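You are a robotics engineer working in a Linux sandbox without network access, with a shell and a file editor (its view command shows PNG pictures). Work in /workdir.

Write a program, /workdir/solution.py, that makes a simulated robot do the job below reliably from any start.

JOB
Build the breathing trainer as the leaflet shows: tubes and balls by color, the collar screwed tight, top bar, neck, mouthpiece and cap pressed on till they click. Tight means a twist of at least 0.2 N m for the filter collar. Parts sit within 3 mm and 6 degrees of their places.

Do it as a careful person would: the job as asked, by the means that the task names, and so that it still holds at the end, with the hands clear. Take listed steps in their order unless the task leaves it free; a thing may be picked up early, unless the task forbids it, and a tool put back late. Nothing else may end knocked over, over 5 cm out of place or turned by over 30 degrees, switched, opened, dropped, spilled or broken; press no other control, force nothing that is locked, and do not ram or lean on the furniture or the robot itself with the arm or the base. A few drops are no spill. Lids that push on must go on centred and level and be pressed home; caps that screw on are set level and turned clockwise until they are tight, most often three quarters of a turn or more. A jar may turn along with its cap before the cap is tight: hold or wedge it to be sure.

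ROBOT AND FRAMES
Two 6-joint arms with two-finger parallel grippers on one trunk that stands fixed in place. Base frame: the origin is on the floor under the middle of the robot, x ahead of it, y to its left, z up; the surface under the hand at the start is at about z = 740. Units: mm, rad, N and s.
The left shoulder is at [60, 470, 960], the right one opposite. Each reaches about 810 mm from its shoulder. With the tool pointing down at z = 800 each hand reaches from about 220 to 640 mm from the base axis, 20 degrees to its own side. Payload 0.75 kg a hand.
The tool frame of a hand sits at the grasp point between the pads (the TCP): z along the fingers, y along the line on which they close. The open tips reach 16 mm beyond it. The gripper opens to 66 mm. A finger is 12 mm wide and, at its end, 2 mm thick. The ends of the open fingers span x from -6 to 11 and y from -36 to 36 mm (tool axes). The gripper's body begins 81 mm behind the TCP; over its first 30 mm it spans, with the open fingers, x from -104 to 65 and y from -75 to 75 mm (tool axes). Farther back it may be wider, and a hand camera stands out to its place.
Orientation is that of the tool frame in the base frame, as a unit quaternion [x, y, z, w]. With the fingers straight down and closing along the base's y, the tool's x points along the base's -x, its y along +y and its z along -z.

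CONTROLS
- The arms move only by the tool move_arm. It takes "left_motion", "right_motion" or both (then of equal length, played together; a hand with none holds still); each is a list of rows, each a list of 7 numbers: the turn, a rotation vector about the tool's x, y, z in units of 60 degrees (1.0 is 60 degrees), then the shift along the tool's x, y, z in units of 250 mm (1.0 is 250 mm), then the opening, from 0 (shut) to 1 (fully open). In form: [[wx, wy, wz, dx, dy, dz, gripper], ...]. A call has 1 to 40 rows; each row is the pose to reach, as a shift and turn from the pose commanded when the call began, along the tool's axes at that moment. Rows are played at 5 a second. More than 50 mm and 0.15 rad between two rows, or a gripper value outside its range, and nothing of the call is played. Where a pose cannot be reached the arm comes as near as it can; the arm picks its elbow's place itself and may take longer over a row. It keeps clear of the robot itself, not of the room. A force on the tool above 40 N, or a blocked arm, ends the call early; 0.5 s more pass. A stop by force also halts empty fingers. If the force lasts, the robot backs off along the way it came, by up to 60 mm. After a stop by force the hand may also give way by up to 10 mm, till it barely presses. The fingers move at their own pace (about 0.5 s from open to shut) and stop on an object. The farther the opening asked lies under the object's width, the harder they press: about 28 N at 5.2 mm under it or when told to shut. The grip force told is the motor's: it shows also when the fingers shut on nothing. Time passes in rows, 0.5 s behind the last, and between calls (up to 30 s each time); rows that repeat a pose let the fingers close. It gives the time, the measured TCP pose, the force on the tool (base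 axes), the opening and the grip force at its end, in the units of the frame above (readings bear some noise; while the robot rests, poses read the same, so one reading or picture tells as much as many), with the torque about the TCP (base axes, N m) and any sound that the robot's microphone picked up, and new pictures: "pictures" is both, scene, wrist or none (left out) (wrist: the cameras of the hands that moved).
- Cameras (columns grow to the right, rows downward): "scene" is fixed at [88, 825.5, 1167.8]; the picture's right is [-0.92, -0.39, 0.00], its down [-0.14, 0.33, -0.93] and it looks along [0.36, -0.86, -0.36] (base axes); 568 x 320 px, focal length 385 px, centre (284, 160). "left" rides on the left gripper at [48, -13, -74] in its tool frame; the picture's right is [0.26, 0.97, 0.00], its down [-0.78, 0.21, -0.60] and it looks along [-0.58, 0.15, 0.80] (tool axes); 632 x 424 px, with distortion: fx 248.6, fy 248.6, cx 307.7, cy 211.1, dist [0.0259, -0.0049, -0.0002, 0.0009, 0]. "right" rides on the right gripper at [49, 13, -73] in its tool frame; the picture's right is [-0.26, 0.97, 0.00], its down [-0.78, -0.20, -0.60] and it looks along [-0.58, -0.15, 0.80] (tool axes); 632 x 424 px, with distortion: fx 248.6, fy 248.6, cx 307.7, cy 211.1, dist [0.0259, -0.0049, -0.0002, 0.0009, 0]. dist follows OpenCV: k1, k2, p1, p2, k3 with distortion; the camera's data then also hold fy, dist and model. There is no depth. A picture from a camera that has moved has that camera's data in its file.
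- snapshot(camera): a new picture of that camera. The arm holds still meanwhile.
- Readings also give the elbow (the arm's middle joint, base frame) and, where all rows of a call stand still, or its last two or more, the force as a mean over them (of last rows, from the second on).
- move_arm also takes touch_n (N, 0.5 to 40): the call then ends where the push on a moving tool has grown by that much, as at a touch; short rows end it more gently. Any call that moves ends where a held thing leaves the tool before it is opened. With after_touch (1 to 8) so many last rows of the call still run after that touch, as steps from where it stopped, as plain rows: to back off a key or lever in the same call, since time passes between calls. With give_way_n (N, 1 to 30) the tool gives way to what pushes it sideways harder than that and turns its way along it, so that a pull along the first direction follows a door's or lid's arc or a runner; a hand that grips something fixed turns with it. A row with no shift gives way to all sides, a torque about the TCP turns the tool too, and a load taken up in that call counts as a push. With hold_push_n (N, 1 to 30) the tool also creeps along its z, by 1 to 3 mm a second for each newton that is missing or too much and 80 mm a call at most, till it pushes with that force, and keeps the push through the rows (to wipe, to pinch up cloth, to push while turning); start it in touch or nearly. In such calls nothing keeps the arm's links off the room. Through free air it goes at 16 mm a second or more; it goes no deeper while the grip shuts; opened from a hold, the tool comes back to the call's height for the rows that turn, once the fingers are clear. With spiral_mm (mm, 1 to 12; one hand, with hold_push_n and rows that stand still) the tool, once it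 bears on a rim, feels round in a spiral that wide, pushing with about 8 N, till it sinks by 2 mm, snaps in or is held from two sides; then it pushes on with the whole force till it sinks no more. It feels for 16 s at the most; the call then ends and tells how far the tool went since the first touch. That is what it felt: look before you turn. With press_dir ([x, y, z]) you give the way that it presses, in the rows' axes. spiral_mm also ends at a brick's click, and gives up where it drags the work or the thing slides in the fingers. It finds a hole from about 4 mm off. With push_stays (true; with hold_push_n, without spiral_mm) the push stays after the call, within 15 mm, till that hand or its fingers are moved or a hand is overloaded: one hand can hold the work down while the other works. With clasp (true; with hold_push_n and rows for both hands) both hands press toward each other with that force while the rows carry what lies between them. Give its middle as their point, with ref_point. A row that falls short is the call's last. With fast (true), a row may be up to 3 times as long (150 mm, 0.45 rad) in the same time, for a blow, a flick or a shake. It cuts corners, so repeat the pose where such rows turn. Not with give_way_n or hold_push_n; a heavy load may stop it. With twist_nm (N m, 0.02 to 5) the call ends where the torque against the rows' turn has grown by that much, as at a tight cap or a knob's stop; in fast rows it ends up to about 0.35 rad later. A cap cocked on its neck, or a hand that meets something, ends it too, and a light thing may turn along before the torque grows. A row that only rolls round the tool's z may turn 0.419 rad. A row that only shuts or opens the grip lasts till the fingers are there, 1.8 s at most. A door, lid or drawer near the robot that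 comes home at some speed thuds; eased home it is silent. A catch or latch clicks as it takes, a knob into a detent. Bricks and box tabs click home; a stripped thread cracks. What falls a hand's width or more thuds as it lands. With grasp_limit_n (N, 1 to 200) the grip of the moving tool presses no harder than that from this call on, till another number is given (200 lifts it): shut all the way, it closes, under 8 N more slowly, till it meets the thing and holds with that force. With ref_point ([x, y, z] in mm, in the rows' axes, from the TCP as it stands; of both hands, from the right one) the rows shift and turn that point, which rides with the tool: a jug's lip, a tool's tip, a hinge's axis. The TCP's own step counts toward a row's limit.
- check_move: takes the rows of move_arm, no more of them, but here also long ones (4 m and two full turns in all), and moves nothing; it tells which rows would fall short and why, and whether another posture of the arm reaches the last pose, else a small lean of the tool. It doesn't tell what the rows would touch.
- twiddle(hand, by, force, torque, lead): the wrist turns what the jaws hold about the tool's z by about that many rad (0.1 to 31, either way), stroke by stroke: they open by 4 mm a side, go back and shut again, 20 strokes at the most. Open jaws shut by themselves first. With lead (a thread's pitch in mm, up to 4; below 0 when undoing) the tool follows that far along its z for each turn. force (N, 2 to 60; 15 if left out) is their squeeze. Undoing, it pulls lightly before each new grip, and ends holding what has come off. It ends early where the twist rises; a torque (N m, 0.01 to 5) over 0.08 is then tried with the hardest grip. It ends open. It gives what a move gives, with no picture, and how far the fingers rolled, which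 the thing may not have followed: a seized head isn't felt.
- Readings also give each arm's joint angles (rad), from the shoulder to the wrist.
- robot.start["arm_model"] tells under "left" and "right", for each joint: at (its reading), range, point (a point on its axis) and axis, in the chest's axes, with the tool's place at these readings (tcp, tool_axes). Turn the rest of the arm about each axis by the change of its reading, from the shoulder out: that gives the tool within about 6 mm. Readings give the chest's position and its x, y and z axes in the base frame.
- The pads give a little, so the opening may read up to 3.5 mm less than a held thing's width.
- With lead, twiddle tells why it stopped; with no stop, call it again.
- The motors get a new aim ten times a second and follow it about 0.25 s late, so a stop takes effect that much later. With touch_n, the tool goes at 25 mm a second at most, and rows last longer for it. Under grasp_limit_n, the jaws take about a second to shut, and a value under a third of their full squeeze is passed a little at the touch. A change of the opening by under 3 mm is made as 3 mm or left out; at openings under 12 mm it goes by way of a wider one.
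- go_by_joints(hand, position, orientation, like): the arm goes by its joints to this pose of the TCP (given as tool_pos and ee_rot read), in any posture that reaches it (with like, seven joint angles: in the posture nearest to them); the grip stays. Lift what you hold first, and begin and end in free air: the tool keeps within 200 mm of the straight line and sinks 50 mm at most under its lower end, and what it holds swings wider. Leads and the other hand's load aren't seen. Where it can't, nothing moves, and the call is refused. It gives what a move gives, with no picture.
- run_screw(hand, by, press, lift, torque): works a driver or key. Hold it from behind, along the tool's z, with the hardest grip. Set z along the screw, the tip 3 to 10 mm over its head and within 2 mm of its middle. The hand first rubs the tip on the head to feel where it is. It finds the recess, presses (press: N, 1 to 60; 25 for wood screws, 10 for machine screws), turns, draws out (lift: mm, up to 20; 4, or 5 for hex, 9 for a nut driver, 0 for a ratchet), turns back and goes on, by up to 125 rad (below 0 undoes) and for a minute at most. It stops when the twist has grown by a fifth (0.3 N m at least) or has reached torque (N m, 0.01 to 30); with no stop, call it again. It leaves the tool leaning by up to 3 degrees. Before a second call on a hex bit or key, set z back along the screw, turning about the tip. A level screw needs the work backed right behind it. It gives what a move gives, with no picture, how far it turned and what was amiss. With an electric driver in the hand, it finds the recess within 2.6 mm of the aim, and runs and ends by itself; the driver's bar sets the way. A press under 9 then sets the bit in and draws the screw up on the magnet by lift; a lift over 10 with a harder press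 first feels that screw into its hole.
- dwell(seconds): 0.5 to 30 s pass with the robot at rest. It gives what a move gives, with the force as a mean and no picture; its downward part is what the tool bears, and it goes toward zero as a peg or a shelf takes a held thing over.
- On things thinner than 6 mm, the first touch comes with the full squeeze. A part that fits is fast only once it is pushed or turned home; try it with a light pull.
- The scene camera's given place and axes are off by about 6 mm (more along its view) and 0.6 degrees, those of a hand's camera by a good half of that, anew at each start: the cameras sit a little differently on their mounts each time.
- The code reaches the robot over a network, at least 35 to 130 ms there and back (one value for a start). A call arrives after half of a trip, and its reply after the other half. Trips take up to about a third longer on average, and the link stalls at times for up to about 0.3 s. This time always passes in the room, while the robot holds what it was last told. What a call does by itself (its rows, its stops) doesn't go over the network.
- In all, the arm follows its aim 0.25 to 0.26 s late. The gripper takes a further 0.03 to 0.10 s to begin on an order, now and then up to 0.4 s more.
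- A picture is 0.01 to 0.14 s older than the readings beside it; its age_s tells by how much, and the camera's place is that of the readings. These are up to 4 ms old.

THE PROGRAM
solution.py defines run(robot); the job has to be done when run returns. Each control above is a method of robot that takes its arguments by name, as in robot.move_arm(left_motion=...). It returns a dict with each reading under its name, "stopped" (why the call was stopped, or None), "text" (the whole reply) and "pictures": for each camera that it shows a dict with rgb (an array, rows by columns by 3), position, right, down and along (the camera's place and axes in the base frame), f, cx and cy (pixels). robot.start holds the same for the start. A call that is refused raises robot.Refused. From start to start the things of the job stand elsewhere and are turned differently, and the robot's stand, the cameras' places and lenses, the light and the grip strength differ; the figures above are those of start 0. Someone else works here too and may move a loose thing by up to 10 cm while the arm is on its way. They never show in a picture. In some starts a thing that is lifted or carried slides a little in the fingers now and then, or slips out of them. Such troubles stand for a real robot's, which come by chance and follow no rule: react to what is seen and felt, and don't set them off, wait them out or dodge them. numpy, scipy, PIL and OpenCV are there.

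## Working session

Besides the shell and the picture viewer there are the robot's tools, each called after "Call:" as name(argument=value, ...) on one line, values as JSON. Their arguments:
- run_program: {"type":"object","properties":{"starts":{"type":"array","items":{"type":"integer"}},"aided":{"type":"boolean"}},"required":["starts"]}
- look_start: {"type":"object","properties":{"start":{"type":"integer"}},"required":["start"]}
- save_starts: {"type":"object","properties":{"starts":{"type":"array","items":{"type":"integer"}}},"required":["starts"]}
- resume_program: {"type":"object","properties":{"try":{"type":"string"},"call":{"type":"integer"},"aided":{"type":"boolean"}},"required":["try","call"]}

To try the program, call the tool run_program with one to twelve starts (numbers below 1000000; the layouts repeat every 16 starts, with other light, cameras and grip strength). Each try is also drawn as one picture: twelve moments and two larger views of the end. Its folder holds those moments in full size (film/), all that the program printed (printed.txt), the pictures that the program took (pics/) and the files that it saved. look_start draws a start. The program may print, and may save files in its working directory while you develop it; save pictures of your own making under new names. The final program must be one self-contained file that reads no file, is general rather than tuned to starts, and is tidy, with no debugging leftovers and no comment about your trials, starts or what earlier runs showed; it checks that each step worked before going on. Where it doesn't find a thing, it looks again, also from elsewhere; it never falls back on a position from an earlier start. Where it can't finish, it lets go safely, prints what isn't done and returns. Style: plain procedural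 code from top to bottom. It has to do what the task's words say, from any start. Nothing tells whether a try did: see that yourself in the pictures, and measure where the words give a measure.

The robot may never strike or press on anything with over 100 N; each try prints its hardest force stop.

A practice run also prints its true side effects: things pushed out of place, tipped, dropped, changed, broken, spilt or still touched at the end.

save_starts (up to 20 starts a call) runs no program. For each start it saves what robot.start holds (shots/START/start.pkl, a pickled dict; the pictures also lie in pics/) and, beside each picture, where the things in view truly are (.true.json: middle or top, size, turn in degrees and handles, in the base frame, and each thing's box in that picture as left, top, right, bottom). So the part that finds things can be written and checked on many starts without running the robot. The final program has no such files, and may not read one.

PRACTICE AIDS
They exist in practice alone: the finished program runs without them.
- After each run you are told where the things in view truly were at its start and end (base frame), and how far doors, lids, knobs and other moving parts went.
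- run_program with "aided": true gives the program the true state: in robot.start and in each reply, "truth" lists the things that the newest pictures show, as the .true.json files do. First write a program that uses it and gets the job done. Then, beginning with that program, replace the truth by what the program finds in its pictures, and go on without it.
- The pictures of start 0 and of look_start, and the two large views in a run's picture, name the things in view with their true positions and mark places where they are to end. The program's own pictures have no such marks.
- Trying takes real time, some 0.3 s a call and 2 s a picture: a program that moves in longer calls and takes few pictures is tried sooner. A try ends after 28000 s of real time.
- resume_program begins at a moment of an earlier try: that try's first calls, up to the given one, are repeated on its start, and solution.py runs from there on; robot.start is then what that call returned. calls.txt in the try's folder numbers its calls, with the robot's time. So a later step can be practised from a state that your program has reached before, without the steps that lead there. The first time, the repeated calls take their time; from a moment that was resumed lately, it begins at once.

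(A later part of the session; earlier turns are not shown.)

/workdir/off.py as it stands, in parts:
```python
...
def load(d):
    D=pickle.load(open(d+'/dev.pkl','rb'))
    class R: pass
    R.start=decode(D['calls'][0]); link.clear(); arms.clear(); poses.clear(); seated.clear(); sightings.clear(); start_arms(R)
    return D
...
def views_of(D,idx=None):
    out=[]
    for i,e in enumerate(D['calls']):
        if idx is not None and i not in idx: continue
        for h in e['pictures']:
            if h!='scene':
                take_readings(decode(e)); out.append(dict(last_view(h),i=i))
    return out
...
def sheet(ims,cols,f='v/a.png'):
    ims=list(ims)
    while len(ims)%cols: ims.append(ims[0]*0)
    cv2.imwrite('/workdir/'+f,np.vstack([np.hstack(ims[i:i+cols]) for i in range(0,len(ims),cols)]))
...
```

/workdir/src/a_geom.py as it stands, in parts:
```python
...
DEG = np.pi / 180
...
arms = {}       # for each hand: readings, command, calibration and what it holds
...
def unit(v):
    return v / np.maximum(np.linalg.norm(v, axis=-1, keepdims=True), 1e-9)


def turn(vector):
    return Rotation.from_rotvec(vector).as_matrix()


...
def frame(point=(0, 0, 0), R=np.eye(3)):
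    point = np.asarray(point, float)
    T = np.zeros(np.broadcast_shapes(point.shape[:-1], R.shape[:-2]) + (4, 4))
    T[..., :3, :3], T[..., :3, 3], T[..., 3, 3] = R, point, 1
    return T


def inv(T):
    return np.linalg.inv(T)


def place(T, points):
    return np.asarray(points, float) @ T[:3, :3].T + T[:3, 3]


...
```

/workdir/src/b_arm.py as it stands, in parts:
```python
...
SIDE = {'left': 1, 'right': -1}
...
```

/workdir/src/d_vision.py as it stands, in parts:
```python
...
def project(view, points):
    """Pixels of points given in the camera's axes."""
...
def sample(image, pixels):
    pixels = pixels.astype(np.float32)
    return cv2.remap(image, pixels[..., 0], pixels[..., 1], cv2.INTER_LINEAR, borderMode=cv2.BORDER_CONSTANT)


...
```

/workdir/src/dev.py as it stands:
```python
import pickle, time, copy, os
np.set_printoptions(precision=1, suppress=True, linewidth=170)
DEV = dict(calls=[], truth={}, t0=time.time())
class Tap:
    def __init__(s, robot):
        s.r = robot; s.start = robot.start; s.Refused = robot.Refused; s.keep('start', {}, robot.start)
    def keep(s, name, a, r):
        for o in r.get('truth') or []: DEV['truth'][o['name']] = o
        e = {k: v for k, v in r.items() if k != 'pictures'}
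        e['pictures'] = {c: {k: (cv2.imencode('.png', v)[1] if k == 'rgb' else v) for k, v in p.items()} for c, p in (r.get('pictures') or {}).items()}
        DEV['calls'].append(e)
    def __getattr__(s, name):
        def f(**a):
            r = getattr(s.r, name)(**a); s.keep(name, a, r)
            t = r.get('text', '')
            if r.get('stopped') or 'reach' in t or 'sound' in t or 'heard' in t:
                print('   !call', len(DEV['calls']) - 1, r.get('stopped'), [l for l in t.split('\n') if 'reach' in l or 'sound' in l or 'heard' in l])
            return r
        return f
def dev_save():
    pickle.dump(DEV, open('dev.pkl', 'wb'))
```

View /workdir/v/a.png

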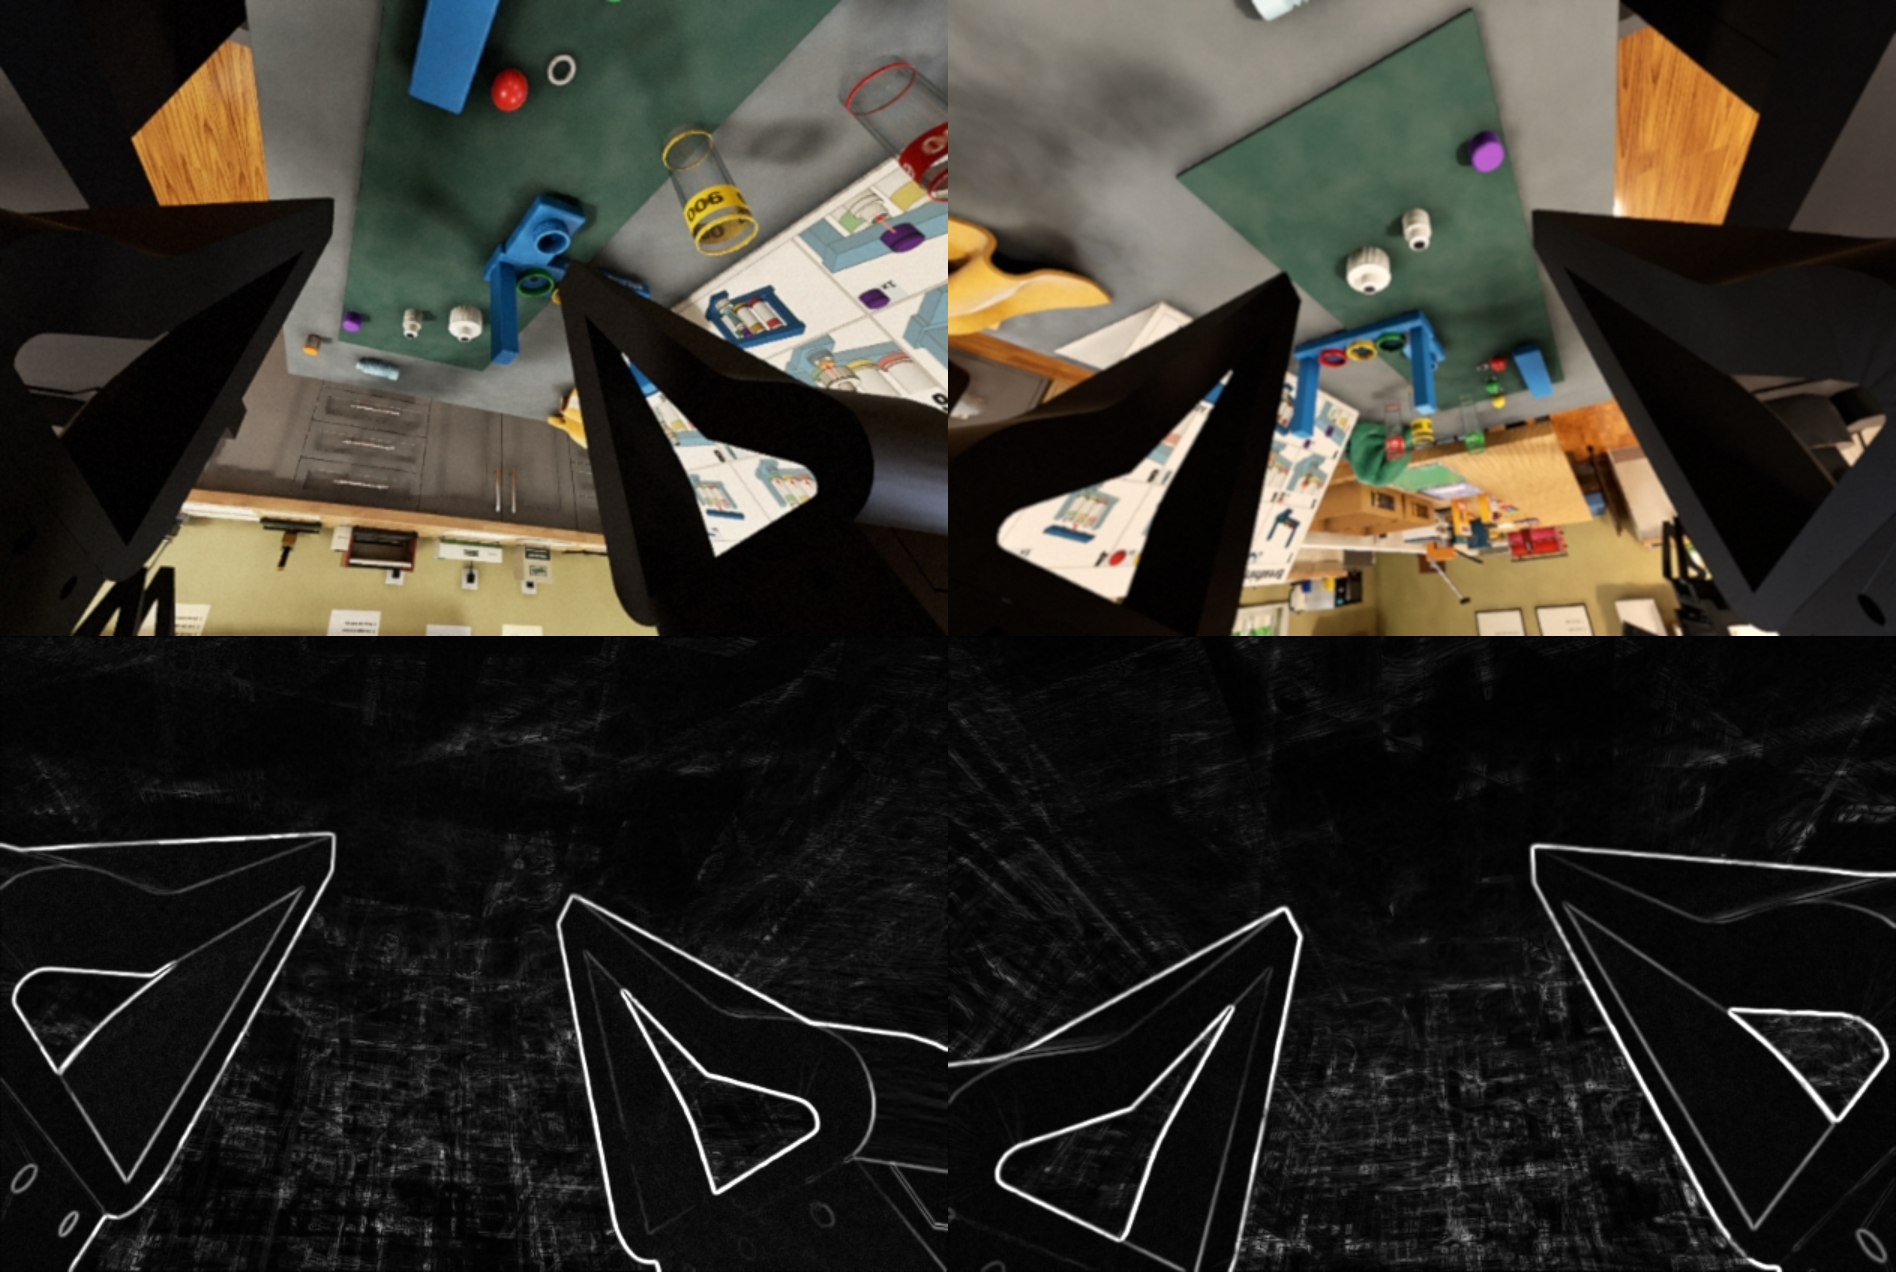

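```bash
cd /workdir; cat > t4.py <<'EOF'
exec(open('off.py').read())
np.set_printoptions(precision=2)
from scipy.optimize import least_squares
F=pickle.load(open('fg.pkl','rb'))
P=np.array([(20,5.5,-25),(8.5,.4,13.5),(-.5,0,13.7),(-12,6,-42)],float)
def pts(P):
    p=np.vstack([np.linspace(a,b,n+2)[1:-1] for a,b,n in zip(P,P[1:],(16,8,16))]); t=np.vstack([np.tile(unit(b-a),(n,1)) for a,b,n in zip(P,P[1:],(16,8,16))])
    return np.vstack([(p+[0,33,0])*[1,s,1] for s in(1,-1)]),np.vstack([t*[1,s,1] for s in (1,-1)])
def M(f,e): return frame(e[:3],turn(e[3:]))@f[4]
def search(f,p,c,span,step,blur):
    g=cv2.GaussianBlur(np.minimum(f[2],.15),(0,0),blur); a=np.arange(-span,span+.01,step)
    S=np.stack(np.meshgrid(a,a,a),-1).reshape(-1,3)+c
    sc=sample(g,project(f[3],place(inv(f[4]),p[None]-S[:,None]))).mean(1); return S[sc.argmax()],sc.max()
E=np.zeros((16,6))
for it in range(4):
    p,t=pts(P); obs=[]
    for i,f in enumerate(F):
        if it<2:
            c,_=search(f,p,np.zeros(3),8,1,3); E[i,:3],s=search(f,p,c,1,.2,1.5); E[i,3:]=0
        u=project(f[3],place(inv(M(f,E[i])),p)); n=unit(project(f[3],place(inv(M(f,E[i])),p+.1*t))-u)[:,::-1]*[1,-1]
        r=(12,6,3,2)[it]; o=np.arange(-r,r+.01,.1); g=sample(cv2.GaussianBlur(f[2],(0,0),.7),u[:,None]+o[:,None]*n[:,None]); obs.append((n,(u*n).sum(1)+o[g.argmax(1)],np.minimum(g.max(1)/.1,1)))
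    def res(x):
        Q=P.copy(); Q[1:3]=x[:6].reshape(2,3); Q[0,:2]=x[6:8]; Q[3,:2]=x[8:10]; p,_=pts(Q); e=x[10:].reshape(16,6); out=[]
        for f,ei,(n,gl,w) in zip(F,e,obs): out+=[((project(f[3],place(inv(M(f,ei)),p))*n).sum(1)-gl)*w,ei[:3]/2.5,ei[3:]/(.4*DEG)]
        res.Q=Q; return np.concatenate(out)
    r=least_squares(res,np.r_[P[1:3].ravel(),P[0,:2],P[3,:2],E.ravel()],loss='soft_l1',f_scale=.7,max_nfev=25,x_scale='jac'); res(r.x); P=res.Q; E=r.x[10:].reshape(16,6)
    print(it,P.tolist(),np.sqrt(np.mean(r.fun**2)))
print(np.c_[E[:,:3],E[:,3:]/DEG]); print(E[::2,:3].mean(0),E[1::2,:3].mean(0),E[:,:3].std(0))
p,_=pts(P)
for i,f in enumerate(F):
    c,_=search(f,p,np.zeros(3),8,1,2.5); c,s=search(f,p,c,1,.2,.8); print(i,c-E[i,:3],round(float(s),3))
EOF
python3 t4.py
```

```text
0 [[23.502606920885093, -3.2904355276855153, -25.0], [20.766914881420004, -9.900350788217365, -10.53708363734439], [13.347752145182739, -10.082668811920342, -10.281480188666706], [8.37311011131453, -8.909596206000872, -42.0]] 3.3350494716725407
1 [[21.55319457199238, 0.5994449789041387, -25.0], [17.717170457303475, -7.5592380929977425, -6.238147903488006], [10.642281262042262, -8.04840529959387, -7.419939291428895], [-0.3368090978511571, -5.184776914733499, -42.0]] 0.650940395471737
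2 [[20.12580440082814, 5.513839524667565, -25.0], [14.790417158848834, -5.137804555902878, 0.5181570060735099], [6.9832379256392985, -5.650127555454389, -0.6911128596214402], [-7.290066779842017, -1.885493851460275, -42.0]] 0.47243573229262315
3 [[20.140795492275853, 5.358919375650938, -25.0], [14.827631308745072, -5.155574660312076, 0.4508733114670258], [7.039089220994874, -5.6837188049792875, -0.7791161768831764], [-7.499033941587445, -1.808544906341786, -42.0]] 0.449058137692656
[[ 0.65  1.35 -4.77 -0.13 -0.05 -0.41]
 [ 0.3   1.46  1.85 -0.4  -0.06  0.41]
 [-1.28  6.76  2.14 -0.41 -0.13 -0.05]
 [-8.2  -2.72  7.79 -0.23  0.1  -0.15]
 [ 4.44  2.8  -3.39 -0.38  0.17 -0.58]
 [-1.9  -2.33  1.7  -0.09 -0.1  -0.16]
 [ 0.4   3.56 -5.42 -0.16 -0.03 -0.18]
 [ 0.87 -1.   -0.52 -0.25  0.2   0.02]
 [-3.79  0.73  7.73  0.39  0.04  1.14]
 [-6.28 -5.2   3.62  0.11 -0.17 -0.15]
 [-6.24  6.95  9.5  -0.15 -0.1   1.19]
 [ 1.59 -2.   -4.18 -0.23 -0.02 -0.06]
 [ 1.18  1.46 -0.69 -0.08  0.18  0.32]
 [ 1.11 -2.48 -3.85 -0.08  0.13  0.58]
 [ 0.62  1.24  0.65  0.1  -0.2  -0.47]
 [ 4.07  1.29 -6.71  0.04  0.07  0.43]]
[-0.5   3.11  0.72] [-1.05 -1.62 -0.04] [3.52 3.23 4.84]
0 [ 0.15  0.05 -0.43] 0.137
1 [-0.1  -0.26  0.15] 0.13
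2 [ 0.08 -0.16 -0.14] 0.144
3 [-0.   -0.08 -0.19] 0.146
4 [-0.04  0.2  -0.41] 0.134
5 [ 0.1  -0.07 -0.1 ] 0.138
6 [ 0.2   0.04 -0.58] 0.142
7 [-0.07  0.   -0.28] 0.145
8 [ 1.59 -2.33 -5.33] 0.131
9 [ 0.08  0.   -0.02] 0.143
10 [ 2.24 -2.95 -6.9 ] 0.13
11 [ 0.01  0.   -0.02] 0.14
12 [ 0.02 -0.06 -0.11] 0.133
13 [ 0.09 -0.12 -0.35] 0.134
14 [ 0.18  0.16 -0.25] 0.129
15 [ 0.13 -0.09 -0.29] 0.139
```

```bash
cd /workdir; sed -i 's/^P=np.array.*/P=np.array([(20,5.5,-25),(7.5,.6,15.7),(-1.5,0,15.7),(-12,4,-42)],float)/; s/Q\[1:3\]=x\[:6\].reshape(2,3)/Q[1:3]=x[:6].reshape(2,3); Q[1:3,2]=15.7/' t4.py; python3 t4.py
```

```text
0 [[18.7913893595257, 11.105620048795327, -25.0], [8.27852708792193, 0.7627601758128947, 15.7], [-1.6215973364687397, 0.3950234848278654, 15.7], [-19.68335274872325, 6.205627285940071, -42.0]] 3.4939455807192004
1 [[16.9534036835998, 15.7978888511488, -25.0], [7.898364702874183, 0.8577523713463142, 15.7], [-2.0833314333520345, 0.6115274596270136, 15.7], [-22.170510412424726, 5.945002831763136, -42.0]] 0.8426749556346979
2 [[16.114061093289745, 18.26996076015599, -25.0], [7.8019924772727265, 0.9620688890246496, 15.7], [-2.3133065821448517, 0.7511625364730173, 15.7], [-22.458306968250678, 6.034070780955534, -42.0]] 0.5033497290453297
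3 [[16.04655039158155, 18.546096714446175, -25.0], [7.808942835668672, 0.9534526679992035, 15.7], [-2.3101733060278518, 0.7378304866279956, 15.7], [-22.473988741620225, 6.033232806789778, -42.0]] 0.47691848157783745
[[ 1.05 -1.32 -6.52 -0.17 -0.15 -0.42]
 [ 0.67  4.79  1.3  -0.38 -0.01  0.38]
 [-1.04  5.09  1.65 -0.52 -0.05 -0.15]
 [-9.67 -0.27  8.55 -0.24  0.13 -0.21]
 [ 3.05  4.07  2.57 -0.28  0.09  1.25]
 [-1.87  0.31  1.26 -0.02  0.03 -0.11]
 [ 0.67  1.54 -7.54 -0.26 -0.04 -0.23]
 [ 1.12  1.46 -1.6  -0.22  0.24  0.06]
 [-4.06 -1.8   8.54  0.38  0.05  1.07]
 [-7.35 -3.28  3.45  0.14 -0.16 -0.18]
 [-4.77  1.83  2.78 -0.15 -0.27 -0.17]
 [ 2.34  0.29 -6.05 -0.13  0.04 -0.04]
 [ 1.54 -1.14 -1.89 -0.13  0.26  0.26]
 [ 1.64 -0.11 -5.66 -0.09  0.16  0.51]
 [-1.34  2.21  7.26  0.13 -0.09  1.  ]
 [ 3.23  1.3  -2.94 -0.08 -0.04 -0.89]]
[-0.61  1.31  0.86] [-1.24  0.56 -0.21] [3.65 2.28 5.07]
0 [ 0.15  0.12 -0.48] 0.136
1 [ 0.13 -0.19 -0.3 ] 0.13
2 [ 0.04 -0.09 -0.05] 0.142
3 [ 1.07 -0.53 -3.55] 0.103
4 [ 2.75 -3.47 -8.17] 0.134
5 [ 0.07  0.09 -0.06] 0.137
6 [ 0.13  0.06 -0.26] 0.143
7 [ 0.08 -0.06 -0.4 ] 0.145
8 [ 1.86 -3.2  -6.34] 0.129
9 [ 0.15  0.08 -0.05] 0.141
10 [ 0.17 -0.03 -0.38] 0.13
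11 [0.06 0.11 0.05] 0.139
12 [-0.14 -0.06  0.29] 0.132
13 [ 0.16 -0.29 -0.54] 0.132
14 [ 2.54 -3.41 -7.86] 0.128
15 [ 1.97  2.9  -6.06] 0.136
```

```bash
cd /workdir; cat >> t4.py <<'EOF'
ims=[]
for i in (3,4,8,14,15,6):
    f=F[i]; im=cv2.cvtColor(np.uint8(np.clip(cv2.resize(f[2],None,fx=2,fy=2,interpolation=cv2.INTER_CUBIC)*900,0,255)),8)
    for u in project(f[3],place(inv(M(f,E[i])),p)): cv2.circle(im,tuple(np.round((u+.5)*2-.5).astype(int)),2,(0,0,255),-1)
    cv2.putText(im,'%d %.1f %.1f %.1f'%(i,f[3]['f'],f[3]['cx'],f[3]['cy']),(260,240),0,.7,(0,255,0)); ims.append(im[200:700,250:1000])
sheet(ims,2)
EOF
python3 t4.py >/dev/null
```

```text
(no output)
```

View /workdir/v/a.png

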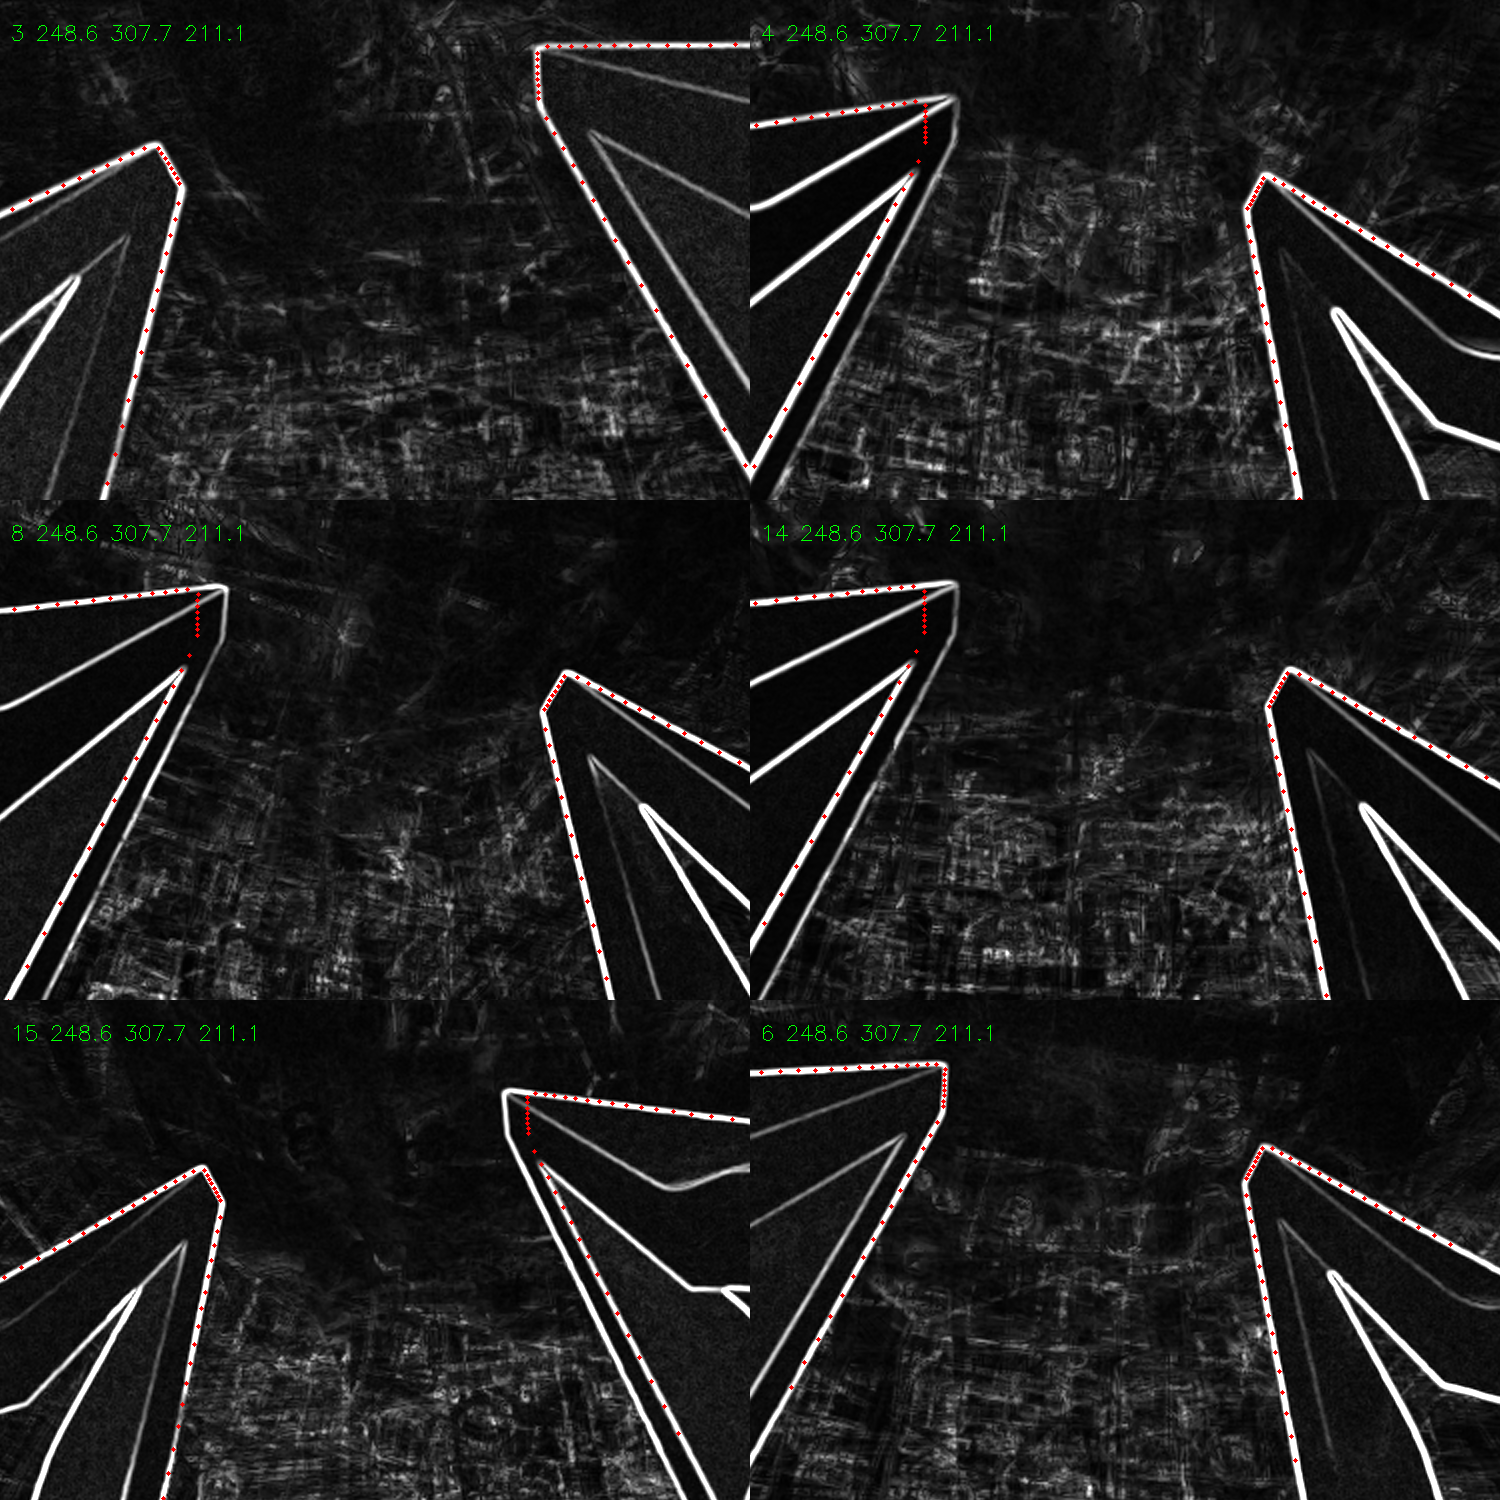

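```bash
cd /workdir; cat > t4.py <<'EOF'
exec(open('off.py').read())
np.set_printoptions(precision=2)
from scipy.optimize import least_squares
F=[]
for d in sorted(glob.glob('runs/009_*')):
    D=load(d); V=views_of(D)
    for h in SIDE:
        vs=[v for v in V if v['hand']==h]; l=np.mean([np.log(v['image'].mean(2)+25) for v in vs],0)
        F.append((d,h,l,{k:vs[0][k] for k in('f','fy','cx','cy','dist')},arms[h]['mount']))
P=np.array([(16,18.5,-25),(7.8,.95,15.7),(-2.3,.74,15.7),(-22.5,6,-42)],float)
def pts(P):
    p=np.vstack([np.linspace(a,b,n+2)[1:-1] for a,b,n in zip(P,P[1:],(12,10,12))]); t=np.vstack([np.tile(unit(b-a),(n,1)) for a,b,n in zip(P,P[1:],(12,10,12))])
    return np.vstack([(p+[0,33,0])*[1,s,1] for s in(1,-1)]),np.vstack([t*[s,1,s] for s in (1,-1)])
def M(f,e): return frame(e[:3]+[0,0,15],turn(e[3:]))@frame([0,0,-15])@f[4]
def nrm(f,p,t,e):
    u=project(f[3],place(inv(M(f,e)),p)); return u,unit(project(f[3],place(inv(M(f,e)),p+.1*t))-u)[:,::-1]*[1,-1]
def search(f,p,t,c,step,w):
    a=np.arange(-8,8.1)*step
    S=np.stack(np.meshgrid(a,a,2*a),-1).reshape(-1,3)@f[4][:3,:3].T+c; n=nrm(f,p,t,np.zeros(6))[1]
    u=project(f[3],place(inv(f[4]),p[None]-S[:,None]))
    sc=np.tanh((sample(f[2],u+w*n)-sample(f[2],u-w*n))/1.).mean(1)*SG; return S[sc.argmax()],sc.max()
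SG=1
p,t=pts(P); u,n=nrm(F[0],p,t,np.zeros(6)); print(u[[5,17,28,39,51,62]],n[[5,17,28,39,51,62]])
SG=np.sign(n[17,0]*(310-u[17,0])); print(SG)
E=np.zeros((16,6))
for it in range(2):
    p,t=pts(P); obs=[]
    for i,f in enumerate(F):
        c,_=search(f,p,t,np.zeros(3),1,2.5); E[i,:3],s=search(f,p,t,c,.15,1); E[i,3:]=0
        u,n=nrm(f,p,t,E[i]); o=np.arange(-3,3.01,.1); l=u[:,None]+o[:,None]*n[:,None]; g=SG*(sample(np.exp(f[2]),l+n[:,None])-sample(np.exp(f[2]),l-n[:,None])); obs.append((n,(u*n).sum(1)+o[g.argmax(1)],np.clip(g.max(1)/15,0,1)))
    E0=E.copy()
    def res(x):
        Q=P.copy(); Q[1:3,:2]=x[:4].reshape(2,2); Q[0,:2]=x[6:8]; Q[3,:2]=x[8:10]; p,_=pts(Q); e=x[10:].reshape(16,6); out=[]
        for f,ei,(n,gl,w) in zip(F,e,obs): out+=[((project(f[3],place(inv(M(f,ei)),p))*n).sum(1)-gl)*w,ei[:3]@f[4][:3,:3]/[2,2,4],ei[3:]/(.25*DEG)]
        res.Q=Q; return np.concatenate(out)
    r=least_squares(res,np.r_[P[1:3,:2].ravel(),0,0,P[0,:2],P[3,:2],E.ravel()],loss='soft_l1',f_scale=.7,max_nfev=25,x_scale='jac'); res(r.x); P=res.Q; E=r.x[10:].reshape(16,6)
    print(it,P.round(2).tolist(),np.sqrt(np.mean(r.fun**2)))
print(np.c_[E[:,:3],E[:,3:]/DEG,E0[:,:3]-E[:,:3]]); print(E[::2,:3].mean(0),E[1::2,:3].mean(0),E[:,:3].std(0))
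EOF
python3 t4.py
```

```text
[[441.28 210.15]
 [384.95 192.96]
 [395.03 276.52]
 [166.21 145.75]
 [221.22 154.15]
 [181.8  237.83]] [[-0.49  0.87]
 [ 0.87  0.49]
 [ 0.98 -0.2 ]
 [ 0.09  1.  ]
 [-1.   -0.04]
 [-0.88 -0.47]]
-1.0
0 [[16.61, 18.54, -25.0], [8.55, 0.32, 15.7], [-1.64, 0.2, 15.7], [-21.22, 5.41, -42.0]] 0.5380653049158293
1 [[16.71, 18.26, -25.0], [8.6, 0.23, 15.7], [-1.64, 0.15, 15.7], [-21.02, 5.22, -42.0]] 0.5175445513656154
[[ 1.06 -0.91 -5.04  0.05 -0.21 -0.23  0.04  0.14  0.24]
 [ 0.55  4.51  2.95 -0.27 -0.04  0.41  0.01 -0.23  0.38]
 [-1.09  5.46  3.03 -0.3  -0.14  0.07  0.14 -0.19  0.27]
 [-9.49 -0.51  9.8  -0.06  0.07 -0.14 -0.06  0.09  0.32]
 [ 3.22  3.89  2.76 -0.11  0.08  0.85 -0.37 -0.51 -0.34]
 [-1.97 -0.06  3.17  0.12  0.05 -0.11  0.04  0.13  0.07]
 [ 0.71  1.85 -6.   -0.14 -0.1  -0.11  0.07  0.01  0.1 ]
 [ 1.13  1.27 -0.28 -0.14  0.02  0.07  0.   -0.09  0.33]
 [-2.29 -4.77  3.95  0.28 -0.04 -0.21  0.02  0.2   0.27]
 [-7.23 -3.49  4.88  0.17 -0.14 -0.2   0.09  0.09  0.31]
 [-7.09  5.3  10.72 -0.14  0.08  0.09 -0.07 -0.16 -0.15]
 [ 2.2   0.07 -3.99 -0.01  0.05 -0.07 -0.03  0.05  0.22]
 [ 1.52 -0.76 -0.39 -0.02  0.1   0.4  -0.   -0.37 -0.04]
 [ 1.56 -0.39 -3.89  0.01  0.11  0.51  0.12 -0.2   0.  ]
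 [-1.16  2.2   8.08  0.14  0.02  0.8  -0.17 -0.41 -0.53]
 [ 5.15  4.11 -7.61 -0.03  0.01  0.28  0.03 -0.1   0.01]]
[-0.64  1.53  2.14] [-1.01  0.69  0.63] [3.9  2.93 5.43]
```

```bash
cd /workdir; cat >> t4.py <<'EOF'
ims=[]
for i in (4,10,14,15):
    f=F[i]; im=cv2.cvtColor(np.uint8(np.clip((cv2.resize(f[2],None,fx=2,fy=2,interpolation=cv2.INTER_CUBIC)-3.2)*130,0,255)),8)
    for u in project(f[3],place(inv(M(f,E[i])),p)): cv2.circle(im,tuple(np.round((u+.5)*2-.5).astype(int)),2,(0,0,255),-1)
    ims.append(im[200:640,250:1000])
sheet(ims,2)
EOF
python3 t4.py >/dev/null
```

```text
(no output)
```

View /workdir/v/a.png

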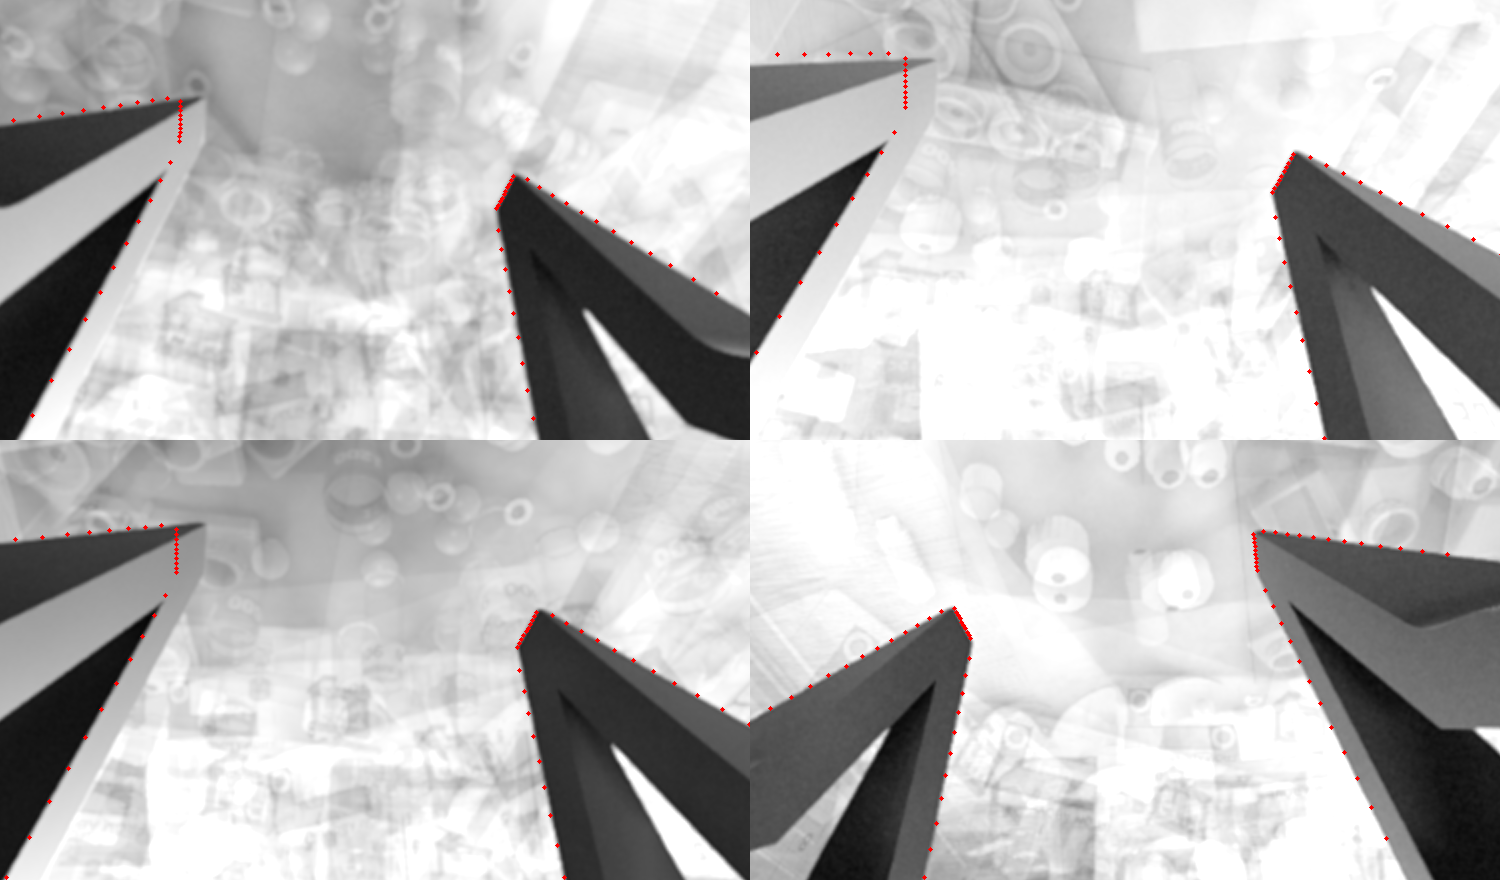

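```bash
cd /workdir; cat > t4.py <<'EOF'
exec(open('off.py').read())
np.set_printoptions(precision=2)
from scipy.optimize import least_squares
F=pickle.load(open('fg.pkl','rb'))
P=np.array([(16.7,18.3,-25),(8.6,.23,15.7),(-1.64,.15,15.7),(-21,5.2,-42)],float)
def pts(P):
    p=np.vstack([np.linspace(a,b,n+2)[1:-1] for a,b,n in zip(P,P[1:],(12,12,12))]); t=np.vstack([np.tile(unit(b-a),(n,1)) for a,b,n in zip(P,P[1:],(12,12,12))])
    return np.vstack([(p+[0,33,0])*[1,s,1] for s in(1,-1)]),np.vstack([t*[s,1,s] for s in (1,-1)])
def M(f,e): return frame(e[:3]+[0,0,15],turn(e[3:]))@frame([0,0,-15])@f[4]
def nrm(f,p,t,e):
    u=project(f[3],place(inv(M(f,e)),p)); return u,unit(project(f[3],place(inv(M(f,e)),p+.1*t))-u)[:,::-1]*[1,-1]
def search(f,p,c,step,blur):
    a=np.arange(-11,11.1)*step
    S=np.stack(np.meshgrid(a,a,2*a),-1).reshape(-1,3)@f[4][:3,:3].T+c
    u=project(f[3],place(inv(f[4]),p[None]-S[:,None]))
    sc=sample(cv2.GaussianBlur(np.tanh(f[2]/.05),(0,0),blur),u).mean(1); return S[sc.argmax()],sc.max(),sc[np.linalg.norm(S-S[sc.argmax()],axis=1)>6].max(initial=0)
E=np.zeros((16,6))
for it in range(2):
    p,t=pts(P); obs=[]; Z=[]
    for i,f in enumerate(F):
        c,*z=search(f,p,np.zeros(3),.8,1.5); E[i,:3],s,_=search(f,p,c,.1,1); E[i,3:]=0; Z.append(z)
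        u,n=nrm(f,p,t,E[i]); o=np.arange(-3,3.01,.1); g=sample(cv2.GaussianBlur(f[2],(0,0),.7),u[:,None]+o[:,None]*n[:,None]); obs.append((n,(u*n).sum(1)+o[g.argmax(1)],np.minimum(g.max(1)/.1,1)))
    E0=E.copy()
    def res(x):
        Q=P.copy(); Q[1:3,:2]=x[:4].reshape(2,2); Q[0,:2]=x[6:8]; Q[3,:2]=x[8:10]; p,_=pts(Q); e=x[10:].reshape(16,6); out=[]
        for f,ei,(n,gl,w) in zip(F,e,obs): out+=[((project(f[3],place(inv(M(f,ei)),p))*n).sum(1)-gl)*w,ei[:3]@f[4][:3,:3]/[2,2,5],ei[3:]/(.25*DEG)]
        res.Q=Q; return np.concatenate(out)
    r=least_squares(res,np.r_[P[1:3,:2].ravel(),0,0,P[0,:2],P[3,:2],E.ravel()],loss='soft_l1',f_scale=.7,max_nfev=25,x_scale='jac'); res(r.x); P=res.Q; E=r.x[10:].reshape(16,6)
    print(it,P.round(2).tolist(),np.sqrt(np.mean(r.fun**2)))
print(np.c_[[e[:3]@f[4][:3,:3] for e,f in zip(E,F)],E[:,3:]/DEG,E0[:,:3]-E[:,:3],Z]); print(E[::2,:3].mean(0),E[1::2,:3].mean(0),E[:,:3].std(0))
EOF
python3 t4.py
```

```text
0 [[16.6, 17.92, -25.0], [8.5, -0.08, 15.7], [-1.48, -0.27, 15.7], [-21.22, 4.85, -42.0]] 0.43044842916872267
1 [[16.63, 17.83, -25.0], [8.49, -0.08, 15.7], [-1.47, -0.27, 15.7], [-21.28, 4.88, -42.0]] 0.4442969885448142
[[-0.66  1.6  -3.22 -0.08 -0.06 -0.32  0.18  0.11 -0.37  0.86  0.76]
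 [ 4.17 -3.35  2.63 -0.43 -0.04  0.35  0.16 -0.24 -0.22  0.82  0.74]
 [ 4.93 -0.23  5.32 -0.33 -0.1   0.03  0.13 -0.16 -0.27  0.91  0.74]
 [ 1.86  1.21 14.7  -0.15  0.18 -0.16 -0.14  0.    0.03  0.91  0.72]
 [ 2.04 -2.28 -4.8  -0.31  0.08 -0.4   0.13  0.14 -0.43  0.88  0.77]
 [ 0.49 -0.5   4.67 -0.    0.   -0.09 -0.    0.01  0.16  0.83  0.74]
 [ 1.92  3.04 -3.44 -0.12  0.03 -0.11  0.06  0.06 -0.16  0.86  0.73]
 [ 0.9  -1.43  0.51 -0.24  0.16  0.03  0.03 -0.1  -0.38  0.88  0.68]
 [-5.2  -1.77  5.    0.27 -0.01 -0.26  0.11  0.18 -0.2   0.81  0.69]
 [-1.54  3.12  9.88  0.1  -0.14 -0.19  0.12  0.07  0.01  0.89  0.7 ]
 [ 0.81  1.24  7.76 -0.04 -0.18 -0.09  0.19  0.04 -0.32  0.82  0.69]
 [-0.51  0.49 -3.34 -0.11 -0.01 -0.06  0.06  0.03 -0.28  0.81  0.68]
 [-0.39 -1.46  0.18 -0.06  0.1   0.37  0.03 -0.13 -0.18  0.84  0.73]
 [-0.76  0.9  -2.69 -0.17  0.15  0.45 -0.02 -0.15 -0.43  0.81  0.73]
 [-0.86 -2.09  1.73  0.07 -0.11 -0.4   0.09  0.15 -0.38  0.82  0.74]
 [ 2.64 -0.61 -8.19 -0.07  0.02  0.28  0.07 -0.12 -0.23  0.85  0.74]]
[-0.34  0.42  1.  ] [-1.53  0.54  1.83] [3.87 2.61 4.6 ]
```

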